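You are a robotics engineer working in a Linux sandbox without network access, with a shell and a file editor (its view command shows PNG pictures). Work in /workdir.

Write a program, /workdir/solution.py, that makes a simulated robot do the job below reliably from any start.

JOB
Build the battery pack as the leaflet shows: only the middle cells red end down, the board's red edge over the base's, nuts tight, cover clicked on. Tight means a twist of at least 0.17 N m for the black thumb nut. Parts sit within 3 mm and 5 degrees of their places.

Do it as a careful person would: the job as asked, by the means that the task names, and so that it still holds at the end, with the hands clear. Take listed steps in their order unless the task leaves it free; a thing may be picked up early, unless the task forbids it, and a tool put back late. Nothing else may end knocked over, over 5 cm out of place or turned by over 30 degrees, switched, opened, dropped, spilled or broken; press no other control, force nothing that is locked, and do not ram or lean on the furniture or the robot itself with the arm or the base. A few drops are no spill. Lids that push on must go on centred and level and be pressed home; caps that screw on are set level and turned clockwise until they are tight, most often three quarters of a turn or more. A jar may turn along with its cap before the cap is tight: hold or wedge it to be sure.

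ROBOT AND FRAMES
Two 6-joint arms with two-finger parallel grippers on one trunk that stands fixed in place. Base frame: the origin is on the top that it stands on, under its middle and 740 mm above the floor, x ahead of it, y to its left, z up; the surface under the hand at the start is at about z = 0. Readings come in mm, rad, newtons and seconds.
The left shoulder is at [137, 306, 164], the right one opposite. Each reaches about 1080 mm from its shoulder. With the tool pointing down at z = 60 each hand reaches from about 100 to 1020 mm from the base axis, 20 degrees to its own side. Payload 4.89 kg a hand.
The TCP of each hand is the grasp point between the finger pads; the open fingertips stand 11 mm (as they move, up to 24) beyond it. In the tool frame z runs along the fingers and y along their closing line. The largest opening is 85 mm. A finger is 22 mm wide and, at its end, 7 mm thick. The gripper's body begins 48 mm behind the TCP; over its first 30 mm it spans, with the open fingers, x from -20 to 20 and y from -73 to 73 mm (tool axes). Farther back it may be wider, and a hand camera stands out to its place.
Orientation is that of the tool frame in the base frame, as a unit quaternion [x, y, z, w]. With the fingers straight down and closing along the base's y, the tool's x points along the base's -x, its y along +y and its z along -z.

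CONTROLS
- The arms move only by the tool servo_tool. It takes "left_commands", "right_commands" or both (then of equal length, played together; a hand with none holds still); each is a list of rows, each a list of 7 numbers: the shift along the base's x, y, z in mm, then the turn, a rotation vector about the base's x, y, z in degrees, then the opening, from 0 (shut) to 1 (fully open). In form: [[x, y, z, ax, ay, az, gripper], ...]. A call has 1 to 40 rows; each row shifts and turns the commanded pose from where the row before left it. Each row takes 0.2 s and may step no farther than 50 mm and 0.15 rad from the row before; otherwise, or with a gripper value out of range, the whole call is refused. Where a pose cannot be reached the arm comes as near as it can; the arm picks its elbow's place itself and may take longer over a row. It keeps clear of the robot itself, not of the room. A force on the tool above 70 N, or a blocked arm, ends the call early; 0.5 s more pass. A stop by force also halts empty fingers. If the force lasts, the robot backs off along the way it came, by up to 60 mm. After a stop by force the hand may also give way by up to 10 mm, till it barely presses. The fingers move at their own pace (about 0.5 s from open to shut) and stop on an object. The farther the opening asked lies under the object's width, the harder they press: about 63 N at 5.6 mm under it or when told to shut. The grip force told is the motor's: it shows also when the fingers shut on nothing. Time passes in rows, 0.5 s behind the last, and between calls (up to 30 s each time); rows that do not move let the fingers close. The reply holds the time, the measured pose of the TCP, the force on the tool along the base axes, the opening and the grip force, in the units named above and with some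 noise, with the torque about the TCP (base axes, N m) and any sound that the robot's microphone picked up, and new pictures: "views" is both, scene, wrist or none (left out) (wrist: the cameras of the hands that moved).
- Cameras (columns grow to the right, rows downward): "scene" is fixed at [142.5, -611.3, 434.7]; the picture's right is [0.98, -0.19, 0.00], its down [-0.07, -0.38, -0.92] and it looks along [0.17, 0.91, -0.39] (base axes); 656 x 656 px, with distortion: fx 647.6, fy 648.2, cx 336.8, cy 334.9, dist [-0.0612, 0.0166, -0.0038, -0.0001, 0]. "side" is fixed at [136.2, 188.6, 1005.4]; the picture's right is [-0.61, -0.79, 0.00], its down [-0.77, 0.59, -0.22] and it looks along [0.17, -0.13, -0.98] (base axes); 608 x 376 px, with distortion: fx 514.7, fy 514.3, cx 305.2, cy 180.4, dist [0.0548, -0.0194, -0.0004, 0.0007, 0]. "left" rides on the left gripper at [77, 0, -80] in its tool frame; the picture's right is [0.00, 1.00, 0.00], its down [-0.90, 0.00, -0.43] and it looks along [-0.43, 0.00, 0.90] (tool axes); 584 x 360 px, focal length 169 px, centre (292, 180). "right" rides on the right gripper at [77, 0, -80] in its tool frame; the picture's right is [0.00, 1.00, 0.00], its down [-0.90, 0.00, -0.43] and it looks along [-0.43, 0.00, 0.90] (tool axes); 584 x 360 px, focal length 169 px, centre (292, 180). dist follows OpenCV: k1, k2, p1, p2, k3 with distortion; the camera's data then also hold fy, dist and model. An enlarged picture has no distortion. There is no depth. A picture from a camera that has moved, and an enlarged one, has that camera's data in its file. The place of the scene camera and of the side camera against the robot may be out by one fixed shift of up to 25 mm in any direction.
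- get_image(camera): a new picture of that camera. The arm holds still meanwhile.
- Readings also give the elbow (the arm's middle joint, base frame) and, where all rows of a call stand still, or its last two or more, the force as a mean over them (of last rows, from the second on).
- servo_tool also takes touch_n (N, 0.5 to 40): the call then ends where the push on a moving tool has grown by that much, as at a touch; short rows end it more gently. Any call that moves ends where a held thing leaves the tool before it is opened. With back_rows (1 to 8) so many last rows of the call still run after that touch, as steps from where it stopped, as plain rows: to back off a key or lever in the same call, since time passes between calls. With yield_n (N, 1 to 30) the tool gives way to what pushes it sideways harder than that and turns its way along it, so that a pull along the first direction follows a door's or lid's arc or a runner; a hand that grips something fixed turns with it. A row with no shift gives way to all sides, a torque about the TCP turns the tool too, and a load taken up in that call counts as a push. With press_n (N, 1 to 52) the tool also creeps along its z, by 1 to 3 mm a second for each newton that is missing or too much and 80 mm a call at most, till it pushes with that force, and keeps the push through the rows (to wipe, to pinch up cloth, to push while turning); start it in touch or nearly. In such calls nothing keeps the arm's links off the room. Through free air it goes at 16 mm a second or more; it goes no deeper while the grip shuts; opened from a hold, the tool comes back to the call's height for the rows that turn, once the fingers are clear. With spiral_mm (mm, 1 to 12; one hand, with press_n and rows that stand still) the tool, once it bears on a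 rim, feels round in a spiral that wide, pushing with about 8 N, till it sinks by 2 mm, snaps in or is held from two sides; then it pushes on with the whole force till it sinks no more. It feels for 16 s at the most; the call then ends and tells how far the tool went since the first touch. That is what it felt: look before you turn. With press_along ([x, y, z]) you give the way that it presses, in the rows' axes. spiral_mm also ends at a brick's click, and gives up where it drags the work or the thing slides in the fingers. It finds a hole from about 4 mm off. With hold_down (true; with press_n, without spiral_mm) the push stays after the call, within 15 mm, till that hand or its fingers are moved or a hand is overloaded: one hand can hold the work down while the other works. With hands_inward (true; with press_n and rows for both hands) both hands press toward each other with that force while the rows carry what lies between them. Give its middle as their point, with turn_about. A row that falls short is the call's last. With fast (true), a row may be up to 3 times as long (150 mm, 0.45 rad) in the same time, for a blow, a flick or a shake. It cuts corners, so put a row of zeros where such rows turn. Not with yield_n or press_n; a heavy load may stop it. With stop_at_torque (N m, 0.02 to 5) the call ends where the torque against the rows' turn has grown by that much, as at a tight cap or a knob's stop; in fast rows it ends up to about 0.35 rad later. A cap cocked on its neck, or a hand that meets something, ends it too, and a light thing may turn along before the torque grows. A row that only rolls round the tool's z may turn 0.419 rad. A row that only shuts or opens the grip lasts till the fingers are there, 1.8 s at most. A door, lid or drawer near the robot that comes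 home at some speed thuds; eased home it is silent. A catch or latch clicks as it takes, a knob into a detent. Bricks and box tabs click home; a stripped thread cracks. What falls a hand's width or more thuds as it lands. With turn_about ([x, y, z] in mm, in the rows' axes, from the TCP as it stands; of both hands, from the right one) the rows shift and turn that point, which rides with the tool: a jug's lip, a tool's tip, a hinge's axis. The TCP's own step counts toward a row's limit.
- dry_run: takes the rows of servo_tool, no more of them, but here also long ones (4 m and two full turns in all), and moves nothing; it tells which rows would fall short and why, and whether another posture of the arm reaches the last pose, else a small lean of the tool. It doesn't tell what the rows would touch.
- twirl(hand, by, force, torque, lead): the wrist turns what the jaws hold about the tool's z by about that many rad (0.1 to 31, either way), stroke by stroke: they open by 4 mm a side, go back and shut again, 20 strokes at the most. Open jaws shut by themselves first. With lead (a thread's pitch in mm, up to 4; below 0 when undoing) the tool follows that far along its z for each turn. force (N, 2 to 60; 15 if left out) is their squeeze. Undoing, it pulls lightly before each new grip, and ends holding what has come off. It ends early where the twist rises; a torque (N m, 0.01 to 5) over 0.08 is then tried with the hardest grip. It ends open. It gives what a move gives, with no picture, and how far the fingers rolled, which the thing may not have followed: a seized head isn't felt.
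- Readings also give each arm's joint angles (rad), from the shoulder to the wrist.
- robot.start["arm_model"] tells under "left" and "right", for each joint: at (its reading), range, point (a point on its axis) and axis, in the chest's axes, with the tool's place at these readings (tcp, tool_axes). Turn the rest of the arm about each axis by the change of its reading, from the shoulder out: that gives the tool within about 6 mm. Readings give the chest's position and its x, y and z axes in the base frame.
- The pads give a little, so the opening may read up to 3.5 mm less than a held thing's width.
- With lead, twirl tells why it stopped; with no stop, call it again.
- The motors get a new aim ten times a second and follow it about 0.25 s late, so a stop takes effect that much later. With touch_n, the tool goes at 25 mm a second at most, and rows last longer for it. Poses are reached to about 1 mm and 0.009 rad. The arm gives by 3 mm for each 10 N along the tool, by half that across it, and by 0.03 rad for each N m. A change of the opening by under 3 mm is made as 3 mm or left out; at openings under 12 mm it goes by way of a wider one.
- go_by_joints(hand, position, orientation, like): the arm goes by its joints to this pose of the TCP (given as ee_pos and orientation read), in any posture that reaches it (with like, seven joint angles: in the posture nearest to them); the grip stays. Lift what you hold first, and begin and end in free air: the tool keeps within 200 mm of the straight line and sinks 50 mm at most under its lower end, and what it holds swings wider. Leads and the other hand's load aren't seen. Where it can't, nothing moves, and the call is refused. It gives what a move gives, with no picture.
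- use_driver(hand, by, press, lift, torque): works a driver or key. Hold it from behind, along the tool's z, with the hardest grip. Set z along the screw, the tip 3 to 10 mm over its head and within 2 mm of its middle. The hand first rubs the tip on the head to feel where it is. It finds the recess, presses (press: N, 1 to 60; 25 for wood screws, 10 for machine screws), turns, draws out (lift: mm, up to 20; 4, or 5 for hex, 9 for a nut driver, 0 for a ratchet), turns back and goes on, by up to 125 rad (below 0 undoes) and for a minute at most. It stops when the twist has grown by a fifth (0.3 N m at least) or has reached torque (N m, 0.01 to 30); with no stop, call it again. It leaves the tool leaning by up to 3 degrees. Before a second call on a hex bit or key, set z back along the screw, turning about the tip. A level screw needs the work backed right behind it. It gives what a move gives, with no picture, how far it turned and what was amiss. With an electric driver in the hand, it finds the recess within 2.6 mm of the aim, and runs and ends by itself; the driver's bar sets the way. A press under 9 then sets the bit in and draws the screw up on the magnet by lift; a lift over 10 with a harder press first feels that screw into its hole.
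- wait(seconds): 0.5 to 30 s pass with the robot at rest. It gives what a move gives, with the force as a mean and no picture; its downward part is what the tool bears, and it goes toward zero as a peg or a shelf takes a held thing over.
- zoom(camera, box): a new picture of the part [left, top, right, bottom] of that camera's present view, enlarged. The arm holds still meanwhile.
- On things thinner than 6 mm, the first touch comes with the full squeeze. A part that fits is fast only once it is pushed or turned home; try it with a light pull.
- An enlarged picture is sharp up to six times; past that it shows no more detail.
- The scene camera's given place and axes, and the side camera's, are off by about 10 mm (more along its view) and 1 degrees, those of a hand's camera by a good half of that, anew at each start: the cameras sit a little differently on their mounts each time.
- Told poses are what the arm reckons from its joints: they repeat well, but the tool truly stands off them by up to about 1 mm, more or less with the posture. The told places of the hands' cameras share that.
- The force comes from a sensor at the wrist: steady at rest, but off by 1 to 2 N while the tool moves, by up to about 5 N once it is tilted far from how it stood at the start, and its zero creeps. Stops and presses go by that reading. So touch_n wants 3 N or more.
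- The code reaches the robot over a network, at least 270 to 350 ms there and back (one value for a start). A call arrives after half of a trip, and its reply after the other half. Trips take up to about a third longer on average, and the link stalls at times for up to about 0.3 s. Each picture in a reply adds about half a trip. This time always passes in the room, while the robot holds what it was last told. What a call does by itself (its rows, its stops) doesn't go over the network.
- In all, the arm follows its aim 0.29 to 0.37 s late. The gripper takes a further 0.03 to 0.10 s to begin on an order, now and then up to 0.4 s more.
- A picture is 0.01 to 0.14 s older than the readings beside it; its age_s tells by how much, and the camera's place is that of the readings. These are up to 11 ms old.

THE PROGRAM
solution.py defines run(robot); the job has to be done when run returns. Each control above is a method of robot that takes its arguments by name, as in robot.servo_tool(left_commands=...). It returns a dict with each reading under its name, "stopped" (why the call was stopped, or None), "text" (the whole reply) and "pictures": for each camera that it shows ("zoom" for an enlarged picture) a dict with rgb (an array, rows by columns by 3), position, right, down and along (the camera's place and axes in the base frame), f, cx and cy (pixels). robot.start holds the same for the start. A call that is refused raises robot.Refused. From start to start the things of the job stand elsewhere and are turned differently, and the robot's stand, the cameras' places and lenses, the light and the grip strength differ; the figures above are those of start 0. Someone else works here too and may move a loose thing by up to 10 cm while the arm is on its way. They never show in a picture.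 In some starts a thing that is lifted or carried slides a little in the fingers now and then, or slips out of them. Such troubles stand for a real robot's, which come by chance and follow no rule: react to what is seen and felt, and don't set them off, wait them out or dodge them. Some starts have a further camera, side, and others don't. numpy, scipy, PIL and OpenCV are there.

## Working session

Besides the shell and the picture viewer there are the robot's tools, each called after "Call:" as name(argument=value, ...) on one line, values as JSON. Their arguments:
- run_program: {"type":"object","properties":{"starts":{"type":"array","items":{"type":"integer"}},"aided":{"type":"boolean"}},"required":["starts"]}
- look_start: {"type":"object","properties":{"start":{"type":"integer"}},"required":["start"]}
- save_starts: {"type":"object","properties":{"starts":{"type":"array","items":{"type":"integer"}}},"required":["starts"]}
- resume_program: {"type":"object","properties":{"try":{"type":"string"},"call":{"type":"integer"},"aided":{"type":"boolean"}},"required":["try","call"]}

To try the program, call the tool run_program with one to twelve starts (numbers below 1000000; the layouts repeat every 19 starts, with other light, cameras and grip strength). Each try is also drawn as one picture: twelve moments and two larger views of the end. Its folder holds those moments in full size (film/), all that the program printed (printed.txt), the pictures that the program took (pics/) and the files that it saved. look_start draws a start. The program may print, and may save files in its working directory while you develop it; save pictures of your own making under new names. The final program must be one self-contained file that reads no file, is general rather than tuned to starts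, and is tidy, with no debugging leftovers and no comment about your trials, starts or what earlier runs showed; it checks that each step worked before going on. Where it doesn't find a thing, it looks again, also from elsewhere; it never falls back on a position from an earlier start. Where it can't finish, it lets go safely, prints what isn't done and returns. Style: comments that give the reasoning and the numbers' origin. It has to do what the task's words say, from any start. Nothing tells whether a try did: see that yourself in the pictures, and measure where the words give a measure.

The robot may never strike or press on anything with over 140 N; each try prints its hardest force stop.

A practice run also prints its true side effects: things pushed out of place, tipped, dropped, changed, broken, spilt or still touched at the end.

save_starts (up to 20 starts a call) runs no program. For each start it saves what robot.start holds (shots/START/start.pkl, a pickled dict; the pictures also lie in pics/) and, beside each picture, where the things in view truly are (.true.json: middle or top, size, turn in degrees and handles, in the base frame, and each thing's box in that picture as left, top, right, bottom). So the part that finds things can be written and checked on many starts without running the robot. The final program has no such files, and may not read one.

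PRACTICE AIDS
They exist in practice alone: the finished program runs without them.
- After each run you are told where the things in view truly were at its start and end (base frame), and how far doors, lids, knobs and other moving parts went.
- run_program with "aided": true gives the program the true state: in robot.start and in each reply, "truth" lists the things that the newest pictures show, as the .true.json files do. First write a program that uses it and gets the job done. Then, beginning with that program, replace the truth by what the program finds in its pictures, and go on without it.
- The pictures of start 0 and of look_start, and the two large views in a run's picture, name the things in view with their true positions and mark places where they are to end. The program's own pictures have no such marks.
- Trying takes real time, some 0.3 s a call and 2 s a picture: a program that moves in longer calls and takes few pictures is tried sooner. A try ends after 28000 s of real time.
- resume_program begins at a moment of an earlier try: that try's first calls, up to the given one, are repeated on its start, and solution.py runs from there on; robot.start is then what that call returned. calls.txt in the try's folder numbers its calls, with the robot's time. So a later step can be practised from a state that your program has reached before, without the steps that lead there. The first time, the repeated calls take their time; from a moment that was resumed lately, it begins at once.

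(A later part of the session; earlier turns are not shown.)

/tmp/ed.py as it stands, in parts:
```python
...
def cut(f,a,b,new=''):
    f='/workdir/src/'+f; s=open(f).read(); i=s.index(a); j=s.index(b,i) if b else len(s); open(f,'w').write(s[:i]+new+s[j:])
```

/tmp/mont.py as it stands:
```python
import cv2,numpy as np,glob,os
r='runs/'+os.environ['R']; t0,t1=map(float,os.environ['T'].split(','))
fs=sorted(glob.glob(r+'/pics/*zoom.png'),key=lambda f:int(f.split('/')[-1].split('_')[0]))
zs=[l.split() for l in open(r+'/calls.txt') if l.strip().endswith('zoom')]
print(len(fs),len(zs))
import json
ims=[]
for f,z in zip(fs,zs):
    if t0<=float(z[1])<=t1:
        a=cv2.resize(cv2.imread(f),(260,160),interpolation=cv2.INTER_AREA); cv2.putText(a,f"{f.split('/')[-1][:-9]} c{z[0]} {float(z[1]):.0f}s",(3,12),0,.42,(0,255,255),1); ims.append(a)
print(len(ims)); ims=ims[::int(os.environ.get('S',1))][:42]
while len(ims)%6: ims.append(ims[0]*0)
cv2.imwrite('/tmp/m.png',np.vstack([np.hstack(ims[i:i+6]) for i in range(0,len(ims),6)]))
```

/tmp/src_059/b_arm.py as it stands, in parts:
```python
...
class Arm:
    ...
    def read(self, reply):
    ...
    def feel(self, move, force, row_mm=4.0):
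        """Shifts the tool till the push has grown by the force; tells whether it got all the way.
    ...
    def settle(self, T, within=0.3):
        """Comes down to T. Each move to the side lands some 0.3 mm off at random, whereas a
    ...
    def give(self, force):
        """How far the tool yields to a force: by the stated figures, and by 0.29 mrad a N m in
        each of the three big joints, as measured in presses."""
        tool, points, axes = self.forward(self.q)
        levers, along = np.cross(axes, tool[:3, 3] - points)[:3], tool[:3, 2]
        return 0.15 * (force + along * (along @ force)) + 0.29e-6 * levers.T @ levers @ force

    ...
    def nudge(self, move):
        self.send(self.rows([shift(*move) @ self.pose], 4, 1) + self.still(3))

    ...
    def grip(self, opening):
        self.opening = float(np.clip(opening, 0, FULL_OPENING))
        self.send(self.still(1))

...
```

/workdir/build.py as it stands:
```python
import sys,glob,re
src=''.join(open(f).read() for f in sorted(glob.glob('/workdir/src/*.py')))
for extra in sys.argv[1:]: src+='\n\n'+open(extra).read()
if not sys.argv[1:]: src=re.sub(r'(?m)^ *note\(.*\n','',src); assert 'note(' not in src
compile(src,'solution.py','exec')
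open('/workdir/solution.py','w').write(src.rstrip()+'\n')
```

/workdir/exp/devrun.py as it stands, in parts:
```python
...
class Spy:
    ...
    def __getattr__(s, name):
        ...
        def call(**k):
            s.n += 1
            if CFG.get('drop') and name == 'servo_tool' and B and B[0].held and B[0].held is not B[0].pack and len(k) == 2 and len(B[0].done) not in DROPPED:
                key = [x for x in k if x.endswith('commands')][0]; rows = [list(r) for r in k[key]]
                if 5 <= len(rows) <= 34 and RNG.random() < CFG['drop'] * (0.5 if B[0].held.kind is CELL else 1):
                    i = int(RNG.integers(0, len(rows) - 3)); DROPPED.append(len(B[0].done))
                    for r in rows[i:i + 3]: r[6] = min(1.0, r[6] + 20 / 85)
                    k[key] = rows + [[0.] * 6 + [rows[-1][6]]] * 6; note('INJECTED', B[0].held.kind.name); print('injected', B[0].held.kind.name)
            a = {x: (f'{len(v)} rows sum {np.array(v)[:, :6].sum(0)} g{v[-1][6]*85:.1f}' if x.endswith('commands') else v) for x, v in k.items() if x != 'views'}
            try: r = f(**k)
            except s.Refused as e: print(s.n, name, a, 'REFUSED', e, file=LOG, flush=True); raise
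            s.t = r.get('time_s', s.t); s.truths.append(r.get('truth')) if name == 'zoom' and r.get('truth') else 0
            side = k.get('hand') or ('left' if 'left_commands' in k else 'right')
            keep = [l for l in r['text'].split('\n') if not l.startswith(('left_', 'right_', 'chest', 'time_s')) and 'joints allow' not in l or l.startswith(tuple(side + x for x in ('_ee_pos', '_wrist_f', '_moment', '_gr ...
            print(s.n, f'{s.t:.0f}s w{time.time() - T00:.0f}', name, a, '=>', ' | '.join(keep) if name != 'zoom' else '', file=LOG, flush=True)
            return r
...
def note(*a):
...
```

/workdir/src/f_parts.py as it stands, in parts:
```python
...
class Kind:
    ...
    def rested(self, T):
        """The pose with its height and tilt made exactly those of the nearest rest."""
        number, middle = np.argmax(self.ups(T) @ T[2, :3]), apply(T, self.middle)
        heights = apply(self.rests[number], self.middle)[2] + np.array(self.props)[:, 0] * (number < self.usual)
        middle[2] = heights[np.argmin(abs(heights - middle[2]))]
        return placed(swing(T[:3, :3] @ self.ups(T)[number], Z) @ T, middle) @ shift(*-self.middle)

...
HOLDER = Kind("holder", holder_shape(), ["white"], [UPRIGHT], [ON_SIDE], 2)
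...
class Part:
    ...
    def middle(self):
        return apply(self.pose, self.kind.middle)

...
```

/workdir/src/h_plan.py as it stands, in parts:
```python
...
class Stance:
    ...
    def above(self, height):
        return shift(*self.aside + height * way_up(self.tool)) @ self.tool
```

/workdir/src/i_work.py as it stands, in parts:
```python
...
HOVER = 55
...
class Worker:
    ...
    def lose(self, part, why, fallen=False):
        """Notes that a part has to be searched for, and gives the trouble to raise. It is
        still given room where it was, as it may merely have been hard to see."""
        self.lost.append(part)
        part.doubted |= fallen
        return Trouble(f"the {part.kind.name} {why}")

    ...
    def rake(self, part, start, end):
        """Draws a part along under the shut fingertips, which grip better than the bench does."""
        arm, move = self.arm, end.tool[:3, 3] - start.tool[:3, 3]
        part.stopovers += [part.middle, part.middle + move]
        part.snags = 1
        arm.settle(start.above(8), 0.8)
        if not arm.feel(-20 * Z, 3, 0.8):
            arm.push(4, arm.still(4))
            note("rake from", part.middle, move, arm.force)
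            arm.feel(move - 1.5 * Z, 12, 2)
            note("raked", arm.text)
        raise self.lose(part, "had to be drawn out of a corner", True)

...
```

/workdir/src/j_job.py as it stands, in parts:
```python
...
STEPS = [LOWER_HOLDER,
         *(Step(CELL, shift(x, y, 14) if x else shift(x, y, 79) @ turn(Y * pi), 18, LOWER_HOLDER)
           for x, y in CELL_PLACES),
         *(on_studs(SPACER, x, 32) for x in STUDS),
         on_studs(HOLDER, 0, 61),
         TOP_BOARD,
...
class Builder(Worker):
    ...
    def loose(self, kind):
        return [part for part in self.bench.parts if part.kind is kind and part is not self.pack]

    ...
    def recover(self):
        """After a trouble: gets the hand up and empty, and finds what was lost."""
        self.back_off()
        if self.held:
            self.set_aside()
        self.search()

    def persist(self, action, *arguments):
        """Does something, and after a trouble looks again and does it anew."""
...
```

```bash
cd /workdir; n=$(grep "INJECTED fuse" runs/064_start304/notes.txt | cut -d' ' -f1); awk -v n=$n '$1>=n-3' runs/064_start304/notes.txt | cut -c1-190 | head -42; echo; grep -n "rake\|found spacer" runs/064_start304/notes.txt | cut -c1-230 | head -16
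```

```text
1329 2344s w2552 INJECTED fuse
1331 2355s w2556 TROUBLE the fuse has slipped out
1334 2358s w2560 sight pack 0.69 0.56 at [269.3 110.8   0.2] d [ 0.13 -0.14 -0.16] r [-0.29 -0.29 -0.19]
1334 2358s w2560 on pack fuse 0.80 0.00 at [275.7  95.8  90. ] d [-0.38 -0.24 -2.09] r [ 0.47 -0.32 -0.82]
1337 2366s w2565 sight pack 0.72 0.88 at [268.5 110.4   0.3] d [-0.79 -0.38  0.11] r [0.02 0.57 0.21]
1337 2366s w2565 on pack fuse 0.35 0.00 at [276.3  95.4  94. ] d [ 0.07 -0.31  1.84] r [ 0.19  0.13 -0.46]
1340 2373s w2570 sight pack 0.73 0.66 at [268.8 111.2   0.1] d [ 0.28  0.82 -0.15] r [ 0.49 -0.16 -0.19]
1340 2373s w2570 on pack fuse 0.57 0.00 at [276.7  95.7  94.4] d [0.5  0.01 2.49] r [0.08 0.28 0.04]
1343 2383s w2576 sight pack 0.77 0.61 at [269.1 110.6   0.5] d [ 0.31 -0.58  0.39] r [-0.52 -0.28  0.06]
1343 2383s w2576 on pack fuse 0.75 0.00 at [276.2  95.9  98.8] d [ 0.1  -0.05  6.29] r [-0.64 -0.13 -0.53]
1343 2383s w2576 TROUBLE the fuse is not on the pack
1375 2426s w2600 suspect fuse 0.00 0.00 at [302.8 464.8  82. ] d [0. 0. 0.] r [0. 0. 0.]
1503 2593s w2686 suspect fuse 2.05 0.00 at [338.  553.9   3.1] d [-0.06  0.06  0.33] r [1.01 0.31 0.31]
1503 2593s w2686 found fuse 0.00 0.00 at [338.  553.9   2.7] d [ 63.22 455.26  -0.  ] r [-0.   -0.   10.39]
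1537 2639s w2734 chosen fuse left 1 25 2 0.70 [0. 0. 0.] 2 1.70
1542 2650s w2740 rake from [339.77 551.46   2.75] [ 13.39 -32.34   0.  ] [ 7.6 -2.8  0.8]
1543 2655s w2743 raked 
1543 2655s w2743 TROUBLE the fuse had to be drawn out of a corner
1575 2696s w2769 suspect fuse 2.01 0.00 at [338.4 554.1   2.4] d [ 0.31  0.35 -0.32] r [ 2.05 -0.08 -0.11]
1575 2696s w2776 found fuse 0.00 0.00 at [338.4 554.1   2.8] d [0.36 0.19 0.  ] r [0.   0.   0.16]
1590 2710s w2806 TROUBLE the fuse is out of reach as it seems to lie
1622 2768s w2830 suspect fuse 2.09 0.00 at [338.2 554.    3.1] d [-0.01  0.22  0.39] r [ 0.66 -0.58 -0.66]
1622 2768s w2830 found fuse 0.00 0.00 at [338.2 554.    2.8] d [-0.2  -0.13  0.  ] r [ 0.   -0.   -0.39]
1656 2811s w2875 chosen fuse left 1 25 2 0.60 [0. 0. 0.] 2 2.30
1659 2818s w2880 TROUBLE the left arm did not get through: it fell short
1689 2822s w2935 TROUBLE the fuse is out of reach as it seems to lie
1721 2899s w2962 suspect fuse 2.00 0.00 at [338.  553.9   3.1] d [-0.05  0.28  0.39] r [ 1.76  0.87 -0.21]
1721 2899s w2970 found fuse 0.00 0.00 at [338.  553.9   2.7] d [-0.19 -0.03 -0.  ] r [-0.   -0.    0.14]
1746 2915s w3013 TROUBLE the fuse is out of reach as it seems to lie
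1778 2984s w3038 suspect fuse 2.05 0.00 at [338.1 554.    3.3] d [0.01 0.42 0.5 ] r [1.31 1.23 0.47]
1778 2984s w3038 found fuse 0.00 0.00 at [338.1 554.    2.8] d [0.14 0.03 0.  ] r [-0.   0.   0.4]
1803 2992s w3075 TROUBLE the fuse is out of reach as it seems to lie
1835 3058s w3099 suspect fuse 2.08 0.00 at [338.3 554.2   2.7] d [ 0.32  0.68 -0.03] r [1.79 0.95 0.68]
1835 3058s w3099 found fuse 0.00 0.00 at [338.3 554.2   2.8] d [ 0.13  0.25 -0.  ] r [ 0.   -0.   -0.15]
1850 3065s w3122 TROUBLE the fuse is out of reach as it seems to lie
1882 3120s w3144 suspect fuse 1.84 0.00 at [338.4 553.9   3.4] d [0.17 0.2  0.66] r [-2.55 -4.3  -0.7 ]
2010 3301s w3243 suspect fuse 1.84 0.00 at [337.8 553.9   3.4] d [-0.45 -0.27  0.63] r [-0.56  0.26 -0.51]
2031 3358s w3288 suspect fuse 1.76 0.00 at [ 618.  -414.2   92.4] d [ 18.44 -13.88  -8.2 ] r [ 104.49   -5.06 -122.27]
2046 3378s w3298 suspect fuse 0.00 0.00 at [ 291.6 -462.4  130.9] d [0. 0. 0.] r [ 0. -0. -0.]
2061 3394s w3314 suspect fuse 1.06 1.00 at [ 541.8 -375.8   35.1] d [ 2.52 -0.41  1.14] r [ 24.65 -18.13  -6.64]
2061 3394s w3314 found fuse 0.00 0.00 at [337.8 553.9   2.8] d [-0.46 -0.35  0.  ] r [0.   0.   0.31]
2093 3443s w3362 TROUBLE the fuse is out of reach as it seems to lie

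125:502 815s w787 found spacer 1.57 0.00 at [280.8  22.    7.5] d [ 23.55 -40.64   7.5 ] r [-72.47 -60.5   52.52]
131:546 887s w836 found spacer 1.57 0.00 at [253.   30.1   7.5] d [-28.34   7.65  -0.01] r [   0.05   -0.02 -179.96]
137:599 986s w904 found spacer 1.57 0.00 at [252.9  30.4   7.5] d [-0.01 -0.1  -0.01] r [0.01 0.02 0.12]
139:610 1021s w937 rake from [266.83  26.35   7.5 ] [ 32.34 -13.39   0.  ] [-2.4  2.6 10.9]
140:611 1022s w937 raked stopped in row 1 (left hand): the force on the tool changed by as much as was asked; the commanded pose now lies on the row's line, as far along as the tool got
143:643 1074s w977 found spacer 1.57 0.00 at [253.   30.4   7.5] d [ 0.12 -0.01 -0.  ] r [-0.   -0.    0.07]
145:654 1106s w1002 rake from [266.96  26.36   7.5 ] [ 13.39 -32.34   0.  ] [-3.8  3.3 11.6]
146:655 1107s w1002 raked stopped in row 1 (left hand): the force on the tool changed by as much as was asked; the commanded pose now lies on the row's line, as far along as the tool got
149:687 1158s w1041 found spacer 1.57 0.00 at [281.   22.2   7.5] d [28.   -8.18  0.  ] r [   0.      0.   -179.97]
151:698 1186s w1061 rake from [267.08  26.19   7.5 ] [-13.39 -32.34   0.  ] [-0.1  0.8  3.6]
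152:699 1191s w1064 raked 
155:731 1236s w1095 found spacer 1.57 0.00 at [277.4  11.4   7.5] d [ -3.63 -10.8    0.  ] r [-0.    0.   -0.14]
312:1542 2650s w2740 rake from [339.77 551.46   2.75] [ 13.39 -32.34   0.  ] [ 7.6 -2.8  0.8]
313:1543 2655s w2743 raked 
```

```bash
cd /workdir && R=064_start304 T=3600,3800 python - < /tmp/mont.py; python - <<'EOF'
import cv2
a=cv2.imread('/tmp/m.png'); cv2.imwrite('/tmp/m.png',a[:480])
EOF
```

```text
411 411
20
```

View /tmp/m.png

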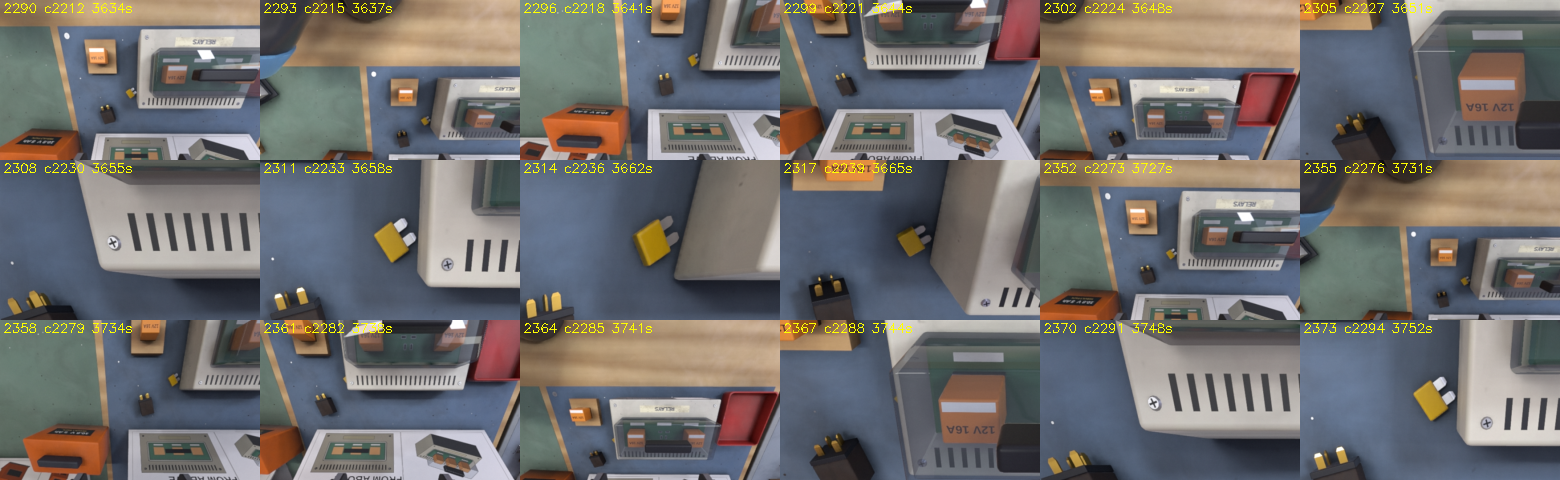

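```bash
cd /workdir && for n in 608 609 610 611 652 653 654 655 696 697 698 699 1540 1541 1542 1543 1659; do grep "^$n " runs/064_start304/log.txt | sed 's/left_//g; s/right_//g; s/servo_tool//; s/, .press_along.*\]}//' | cut -c1-250; done; grep "chosen spacer" runs/064_start304/notes.txt | cut -c1-100; echo; grep -B4 -A1 "in the way under" runs/064_start305/notes.txt | cut -c1-170
```

```text
608 1016s w933  {'commands': '3 rows sum [ 0.    0.   -9.77  0.    0.   -0.  ] g2.0'} => ee_pos: [266.2, 26.2, 47.2] | wrist_force: [0.4, 0.8, -0.5] | moment: [-0.11, 0.06, 0.0] | grip_width: 1.2
609 1020s w935  {'commands': '27 rows sum [  0.   0. -20.   0.   0.   0.] g2.0', 'touch_n': 3} => ee_pos: [266.7, 26.3, 38.1] | wrist_force: [-0.2, 0.9, 0.3] | moment: [-0.15, -0.02, -0.01] | grip_width: 1.2 | stopped in row 15 (left hand): the force
610 1021s w937  {'commands': '4 rows sum [0. 0. 0. 0. 0. 0.] g2.0', 'press_n': 4 => ee_pos: [266.5, 26.5, 38.1] | wrist_force: [-2.4, 2.6, 10.9] | moment: [-0.01, 0.07, -0.03] | grip_width: 0.8
611 1022s w937  {'commands': '20 rows sum [ 32.34 -13.39  -1.5   -0.     0.    -0.  ] g2.0', 'touch_n': 12} => ee_pos: [266.3, 26.9, 38.0] | wrist_force: [-1.0, 2.6, 5.5] | moment: [0.02, 0.07, 0.0] | grip_width: 1.6 | stopped in row 1 (left hand): t
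652 1100s w999  {'commands': '3 rows sum [ 0.    0.   -9.87  0.   -0.   -0.  ] g2.0'} => ee_pos: [266.9, 26.2, 47.4] | wrist_force: [0.1, 0.7, 0.8] | moment: [-0.09, 0.03, -0.01] | grip_width: 2.4
653 1104s w1001  {'commands': '27 rows sum [  0.   0. -20.   0.  -0.  -0.] g2.0', 'touch_n': 3} => ee_pos: [266.6, 26.5, 38.2] | wrist_force: [-1.2, 1.1, 0.7] | moment: [-0.15, -0.16, -0.01] | grip_width: 2.4 | stopped in row 15 (left hand): the forc
654 1106s w1002  {'commands': '4 rows sum [0. 0. 0. 0. 0. 0.] g2.0', 'press_n': 4 => ee_pos: [267.0, 26.3, 38.0] | wrist_force: [-3.8, 3.3, 11.6] | moment: [0.01, 0.24, -0.02] | grip_width: 2.0
655 1107s w1002  {'commands': '20 rows sum [ 13.39 -32.34  -1.5    0.    -0.    -0.  ] g2.0', 'touch_n': 12} => ee_pos: [267.0, 26.4, 38.0] | wrist_force: [-3.7, 3.1, 12.6] | moment: [0.06, 0.26, 0.0] | grip_width: 2.4 | stopped in row 1 (left hand):
696 1180s w1058  {'commands': '3 rows sum [ 0.    0.   -9.81 -0.   -0.   -0.  ] g2.0'} => ee_pos: [276.7, 26.1, 50.1] | wrist_force: [0.2, 0.9, 0.2] | moment: [-0.11, 0.02, 0.07] | grip_width: 1.6
697 1184s w1060  {'commands': '27 rows sum [  0.   0. -20.  -0.  -0.  -0.] g2.0', 'touch_n': 3} => ee_pos: [277.1, 26.3, 40.5] | wrist_force: [0.4, 0.6, 1.5] | moment: [-0.07, 0.02, 0.05] | grip_width: 1.6 | stopped in row 15 (left hand): the force o
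698 1186s w1061  {'commands': '4 rows sum [0. 0. 0. 0. 0. 0.] g2.0', 'press_n': 4 => ee_pos: [277.1, 26.3, 40.3] | wrist_force: [-0.1, 0.8, 3.6] | moment: [-0.06, 0.05, 0.03] | grip_width: 1.6
699 1191s w1064  {'commands': '20 rows sum [-13.39 -32.34  -1.5   -0.     0.     0.  ] g2.0', 'touch_n': 12} => ee_pos: [264.4, -5.7, 37.1] | wrist_force: [0.3, 1.2, 0.3] | moment: [-0.17, 0.02, 0.08] | grip_width: 1.6
1540 2646s w2738  {'commands': '3 rows sum [ 0.    0.   -9.91 -0.    0.   -0.  ] g2.0'} => ee_pos: [350.0, 546.4, 40.9] | wrist_force: [4.5, -0.7, 1.2] | moment: [0.0, 0.25, -0.02] | grip_width: 2.4
1541 2648s w2739  {'commands': '27 rows sum [  0.   0. -20.  -0.  -0.   0.] g2.0', 'touch_n': 3} => ee_pos: [349.9, 546.2, 39.8] | wrist_force: [5.2, -0.6, -2.3] | moment: [-0.09, 0.31, -0.01] | grip_width: 2.4 | stopped in row 3 (left hand): the for
1542 2650s w2740  {'commands': '4 rows sum [0. 0. 0. 0. 0. 0.] g2.0', 'press_n': 4 => ee_pos: [350.0, 546.2, 39.3] | wrist_force: [7.6, -2.8, 0.8] | moment: [-0.03, 0.3, -0.08] | grip_width: 2.4
1543 2655s w2743  {'commands': '20 rows sum [ 13.39 -32.34  -1.5    0.     0.    -0.  ] g2.0', 'touch_n': 12} => ee_pos: [360.6, 514.1, 36.7] | wrist_force: [0.5, 1.0, -1.1] | moment: [-0.07, 0.12, 0.05] | grip_width: 2.4
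1659 2818s w2880  {'commands': '3 rows sum [-1.55  1.81 -9.51 -0.67  0.29  0.15] g2.0'} => ee_pos: [352.2, 550.6, 57.7] | wrist_force: [-1.9, -19.9, 54.6] | moment: [0.96, -0.36, -0.26] | grip_width: 0.0
411 654s w666 chosen spacer right 0 0 35 11.50 [0. 0. 0.] 25 3.30
444 706s w707 chosen spacer right 0 0 35 11.50 [0. 0. 0.] 25 3.30
508 825s w793 chosen spacer right 1 40 36 0.80 [0. 0. 0.] 39 6.50
558 914s w851 chosen spacer left 1 40 36 0.90 [0. 0. 0.] 39 6.50
605 1008s w929 chosen spacer left 1 0 2 1.40 [0. 0. 0.] 2 1.80
649 1092s w995 chosen spacer left 1 0 2 1.40 [0. 0. 0.] 2 1.40
693 1173s w1055 chosen spacer left 1 25 2 1.50 [0. 0. 0.] 2 0.60
743 1255s w1111 chosen spacer left 1 45 27 0.80 [0. 0. 0.] 25 5.80
770 1300s w1139 chosen spacer left 0 0 35 11.50 [0. 0. 0.] 25 3.30

1243 2213s w2565 sight module 0.87 1.00 at [220.7 273.1   7. ] d [0.48 0.15 0.  ] r [-0.11  0.17  0.35]
1248 2222s w2570 sight module 0.95 1.00 at [220.4 273.    7. ] d [-0.32 -0.09 -0.01] r [-0.05  0.21 -0.16]
1251 2229s w2573 gripped module 26.00 0.00 at [-0.  -0.4 21.7] d [-0.41 -0.38  0.05] r [ 0.25  0.39 -0.1 ]
1256 2241s w2582 in hand module0.82 0.82 1.00 at [ 145.2 -151.6   61.8] d [ 0.62 -0.44  0.78] r [-0.15 -0.84  0.1 ]
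1260 2251s w2588 TROUBLE something is in the way under the module
1268 2266s w2598 in hand module0.82 0.82 1.00 at [347.3 225.3  60.7] d [ 0.8  -0.4   0.97] r [ 0.02 -2.06 -0.11]
--
1287 2313s w2642 sight module 0.78 0.93 at [347.3 229.7  12. ] d [-0.04  1.53 -0.04] r [ 0.05 -0.01 -0.13]
1290 2317s w2645 sight module 0.70 1.00 at [345.5 231.2  12.1] d [-1.8   1.55  0.14] r [ 0.04  0.09 -0.44]
1296 2329s w2650 gripped module 20.80 0.00 at [ 0.2 -4.  17.6] d [ 0.22 -0.52 -0.62] r [ 0.23  0.22 -0.09]
1301 2340s w2658 in hand module0.66 0.66 1.00 at [162.6 -31.9  62. ] d [0.05 0.57 0.42] r [-0.19  2.89 -0.01]
1306 2351s w2666 TROUBLE something is in the way under the module
1311 2357s w2671 INJECTED module
```

```bash
cd /workdir && R=064_start304 T=1022,1075 python - < /tmp/mont.py
```

```text
411 411
10
```

View /tmp/m.png

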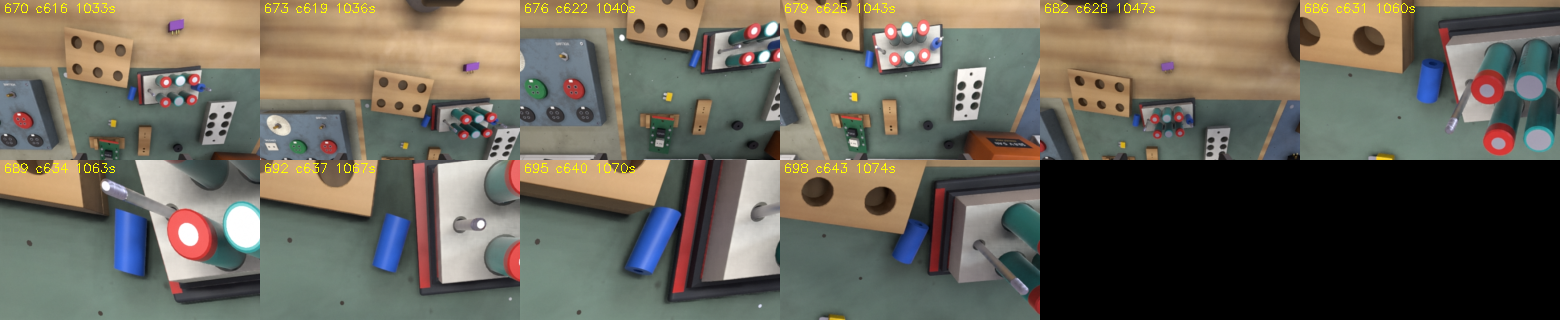

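```bash
cd /workdir && cat > /tmp/e.py <<'EOF'
exec(open('/tmp/ed.py').read())
cut('i_work.py','''        arm.settle(start.above(8), 0.8)
''','''        raise self.lose(part, "had to be drawn''','''        arm.grip(0)
        arm.settle(start.above(HOVER - 10), 0.8)
        if arm.feel(start.above(4)[:3, 3] - arm.pose[:3, 3], 6, 3) and not arm.feel(-12 * Z, 3, 0.8):
            arm.nudge(arm.give(-4 * Z))
            note("rake from", part.middle, move, arm.force)
            arm.feel(move - 1.5 * Z, 12, 2)
            note("raked", arm.text)
''')
EOF
python /tmp/e.py; grep -n "def rake" -A16 src/i_work.py
cat > exp/x231.py <<'EOF'
b.arm=[a for a in b.arms if a.side=='right'][0]; b.parked=[a for a in b.arms if a.side=='left']; b.arm.opening=0
m=min(b.loose(HOLDER),key=lambda p:p.middle[0]); m.pose=HOLDER.rested(b.pack.pose@STEPS[0].place); m.snags=3; b.lose(m,'',True)
b.recover()
b.persist(b.attempt, STEPS[0])
print('DONE')
EOF
echo '{"resume":"/workdir/runs/062_start231/s00.ckpt","call":310,"exec":"/workdir/exp/x231.py","keep":0}' > cfg.json; python build.py exp/devrun.py
```

```text
289:    def rake(self, part, start, end):
290-        """Draws a part along under the shut fingertips, which grip better than the bench does."""
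291-        arm, move = self.arm, end.tool[:3, 3] - start.tool[:3, 3]
292-        part.stopovers += [part.middle, part.middle + move]
293-        part.snags = 1
294-        arm.grip(0)
295-        arm.settle(start.above(HOVER - 10), 0.8)
296-        if arm.feel(start.above(4)[:3, 3] - arm.pose[:3, 3], 6, 3) and not arm.feel(-12 * Z, 3, 0.8):
297-            arm.nudge(arm.give(-4 * Z))
298-            note("rake from", part.middle, move, arm.force)
299-            arm.feel(move - 1.5 * Z, 12, 2)
300-            note("raked", arm.text)
301-        raise self.lose(part, "had to be drawn out of a corner", True)
302-
303-    def set_down(self, put):
304-        """Carries the held part to a place on the bench and lowers it by feel."""
305-        arm, part = self.arm, self.held
```

Call:
resume_program(try="061_start231", call=310)

```text
start 231: the program ran to its end; ended at 715 s after 145 calls; force stops 0; side effects: none; picture: runs/065_start231/film.png
truly, at the start (base frame, mm): battery pack base middle [216.0, 13.0, 44.0], turned -179.0 degrees; cell holder middle [118.0, 262.0, 9.0], turned 157.0 degrees; cell holder middle [288.0, 156.0, 9.0], turned -94.0 degrees; teal cell middle [205.0, -138.0, 38.0], turned 102.0 degrees; teal cell middle [196.0, -97.0, 38.0], turned 172.0 degrees; teal cell middle [241.0, -87.0, 38.0], turned -48.0 degrees; teal cell middle [258.0, -170.0, 38.0], turned 22.0 degrees; teal cell middle [250.0, -129.0, 38.0], turned 92.0 degrees; blue spacer middle [182.0, 114.0, 15.0], turned -176.0 degrees; blue spacer middle [207.0, 187.0, 15.0], turned 154.0 degrees; green contact board middle [403.0, -172.0, 17.0], turned 0.0 degrees; black thumb nut middle [425.0, 104.0, 8.0], turned 100.0 degrees; black thumb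 nut middle [316.0, 62.0, 8.0], turned 164.0 degrees; yellow blade fuse middle [318.0, -238.0, 3.0], turned -115.0 degrees; purple balance module middle [108.0, -127.0, 7.0], turned -3.0 degrees; orange pack cover middle [412.0, 243.0, 66.0], turned -109.0 degrees
truly, at the end (base frame, mm): 
Trouble: the holder had to be drawn out of a corner.
DONE
calls 455 sim 714 wall 171
```

```bash
cd /workdir; grep -v "sight\|suspect" runs/065_start231/notes.txt | cut -c1-200
```

```text
343 515s w37 found holder 0.24 1.00 at [205.3 -37.1   8.9] d [-10.33 -50.25   8.91] r [   1.18   20.33 -169.68]
349 531s w48 chosen holder right 1 0 2 2.40 [0. 0. 0.] 2 1.70
357 550s w58 rake from [205.38 -39.27  17.65] [-35.   0.   0.] [-0.6 -0.7  3.3]
358 555s w63 raked 
358 555s w63 TROUBLE the holder had to be drawn out of a corner
390 600s w96 found holder 0.24 1.00 at [171.1 -38.9   8.9] d [-34.2   -1.74   0.  ] r [-0.    0.29 -1.11]
398 614s w103 chosen holder right 1 0 78 11.50 [0. 0. 0.] 68 6.50
406 629s w111 gripped holder 58.10 0.00 at [-42.4   0.8  27.2] d [-0.35  0.82  0.84] r [-0.08 -0.33 -0.32]
411 638s w118 in hand holder0.95 0.95 1.00 at [220.8 270.6  54.5] d [-0.58  0.16 -0.76] r [ 0.56 -1.13 -0.33]
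423 656s w130 chosen holder right 0 0 78 11.50 [0. 0. 0.] 68 5.80
432 671s w137 gripped holder 58.10 0.00 at [ 0.3  0.4 24. ] d [0.28 0.4  0.67] r [-0.17  0.01  0.3 ]
440 683s w147 in hand holder0.93 0.93 1.00 at [215.   13.1 108.8] d [-0.05  0.12  0.07] r [-0.07  0.03  0.15]
449 698s w157 settled holder 0.00 0.00 at [215.5  13.8 117. ] d [-0.07  0.6   0.84] r [ 0.12  0.07 -0.23]
452 710s w168 down -0.36 [ 0.1 -0.1  1.1]
455 714s w172 on pack holder 0.96 1.00 at [215.6  13.   14. ] d [-0.27 -0.09  0.24] r [-0.33  0.42 -0.1 ]
```

```bash
cd /workdir && echo '{"keep":0}' > cfg.json && python build.py && cp solution.py /tmp/final_066.py && wc -l solution.py && awk 'length>120' solution.py | wc -l; grep -c "note(\|open(" solution.py; python -m pyflakes solution.py 2>&1 | head -5; python - <<'EOF'
import runpy; d=runpy.run_path('/workdir/solution.py'); print(d['run'])
EOF
```

```text
2872 solution.py
0
0
python3.13: No module named pyflakes
<function run at 0x7f29d6673240>
```

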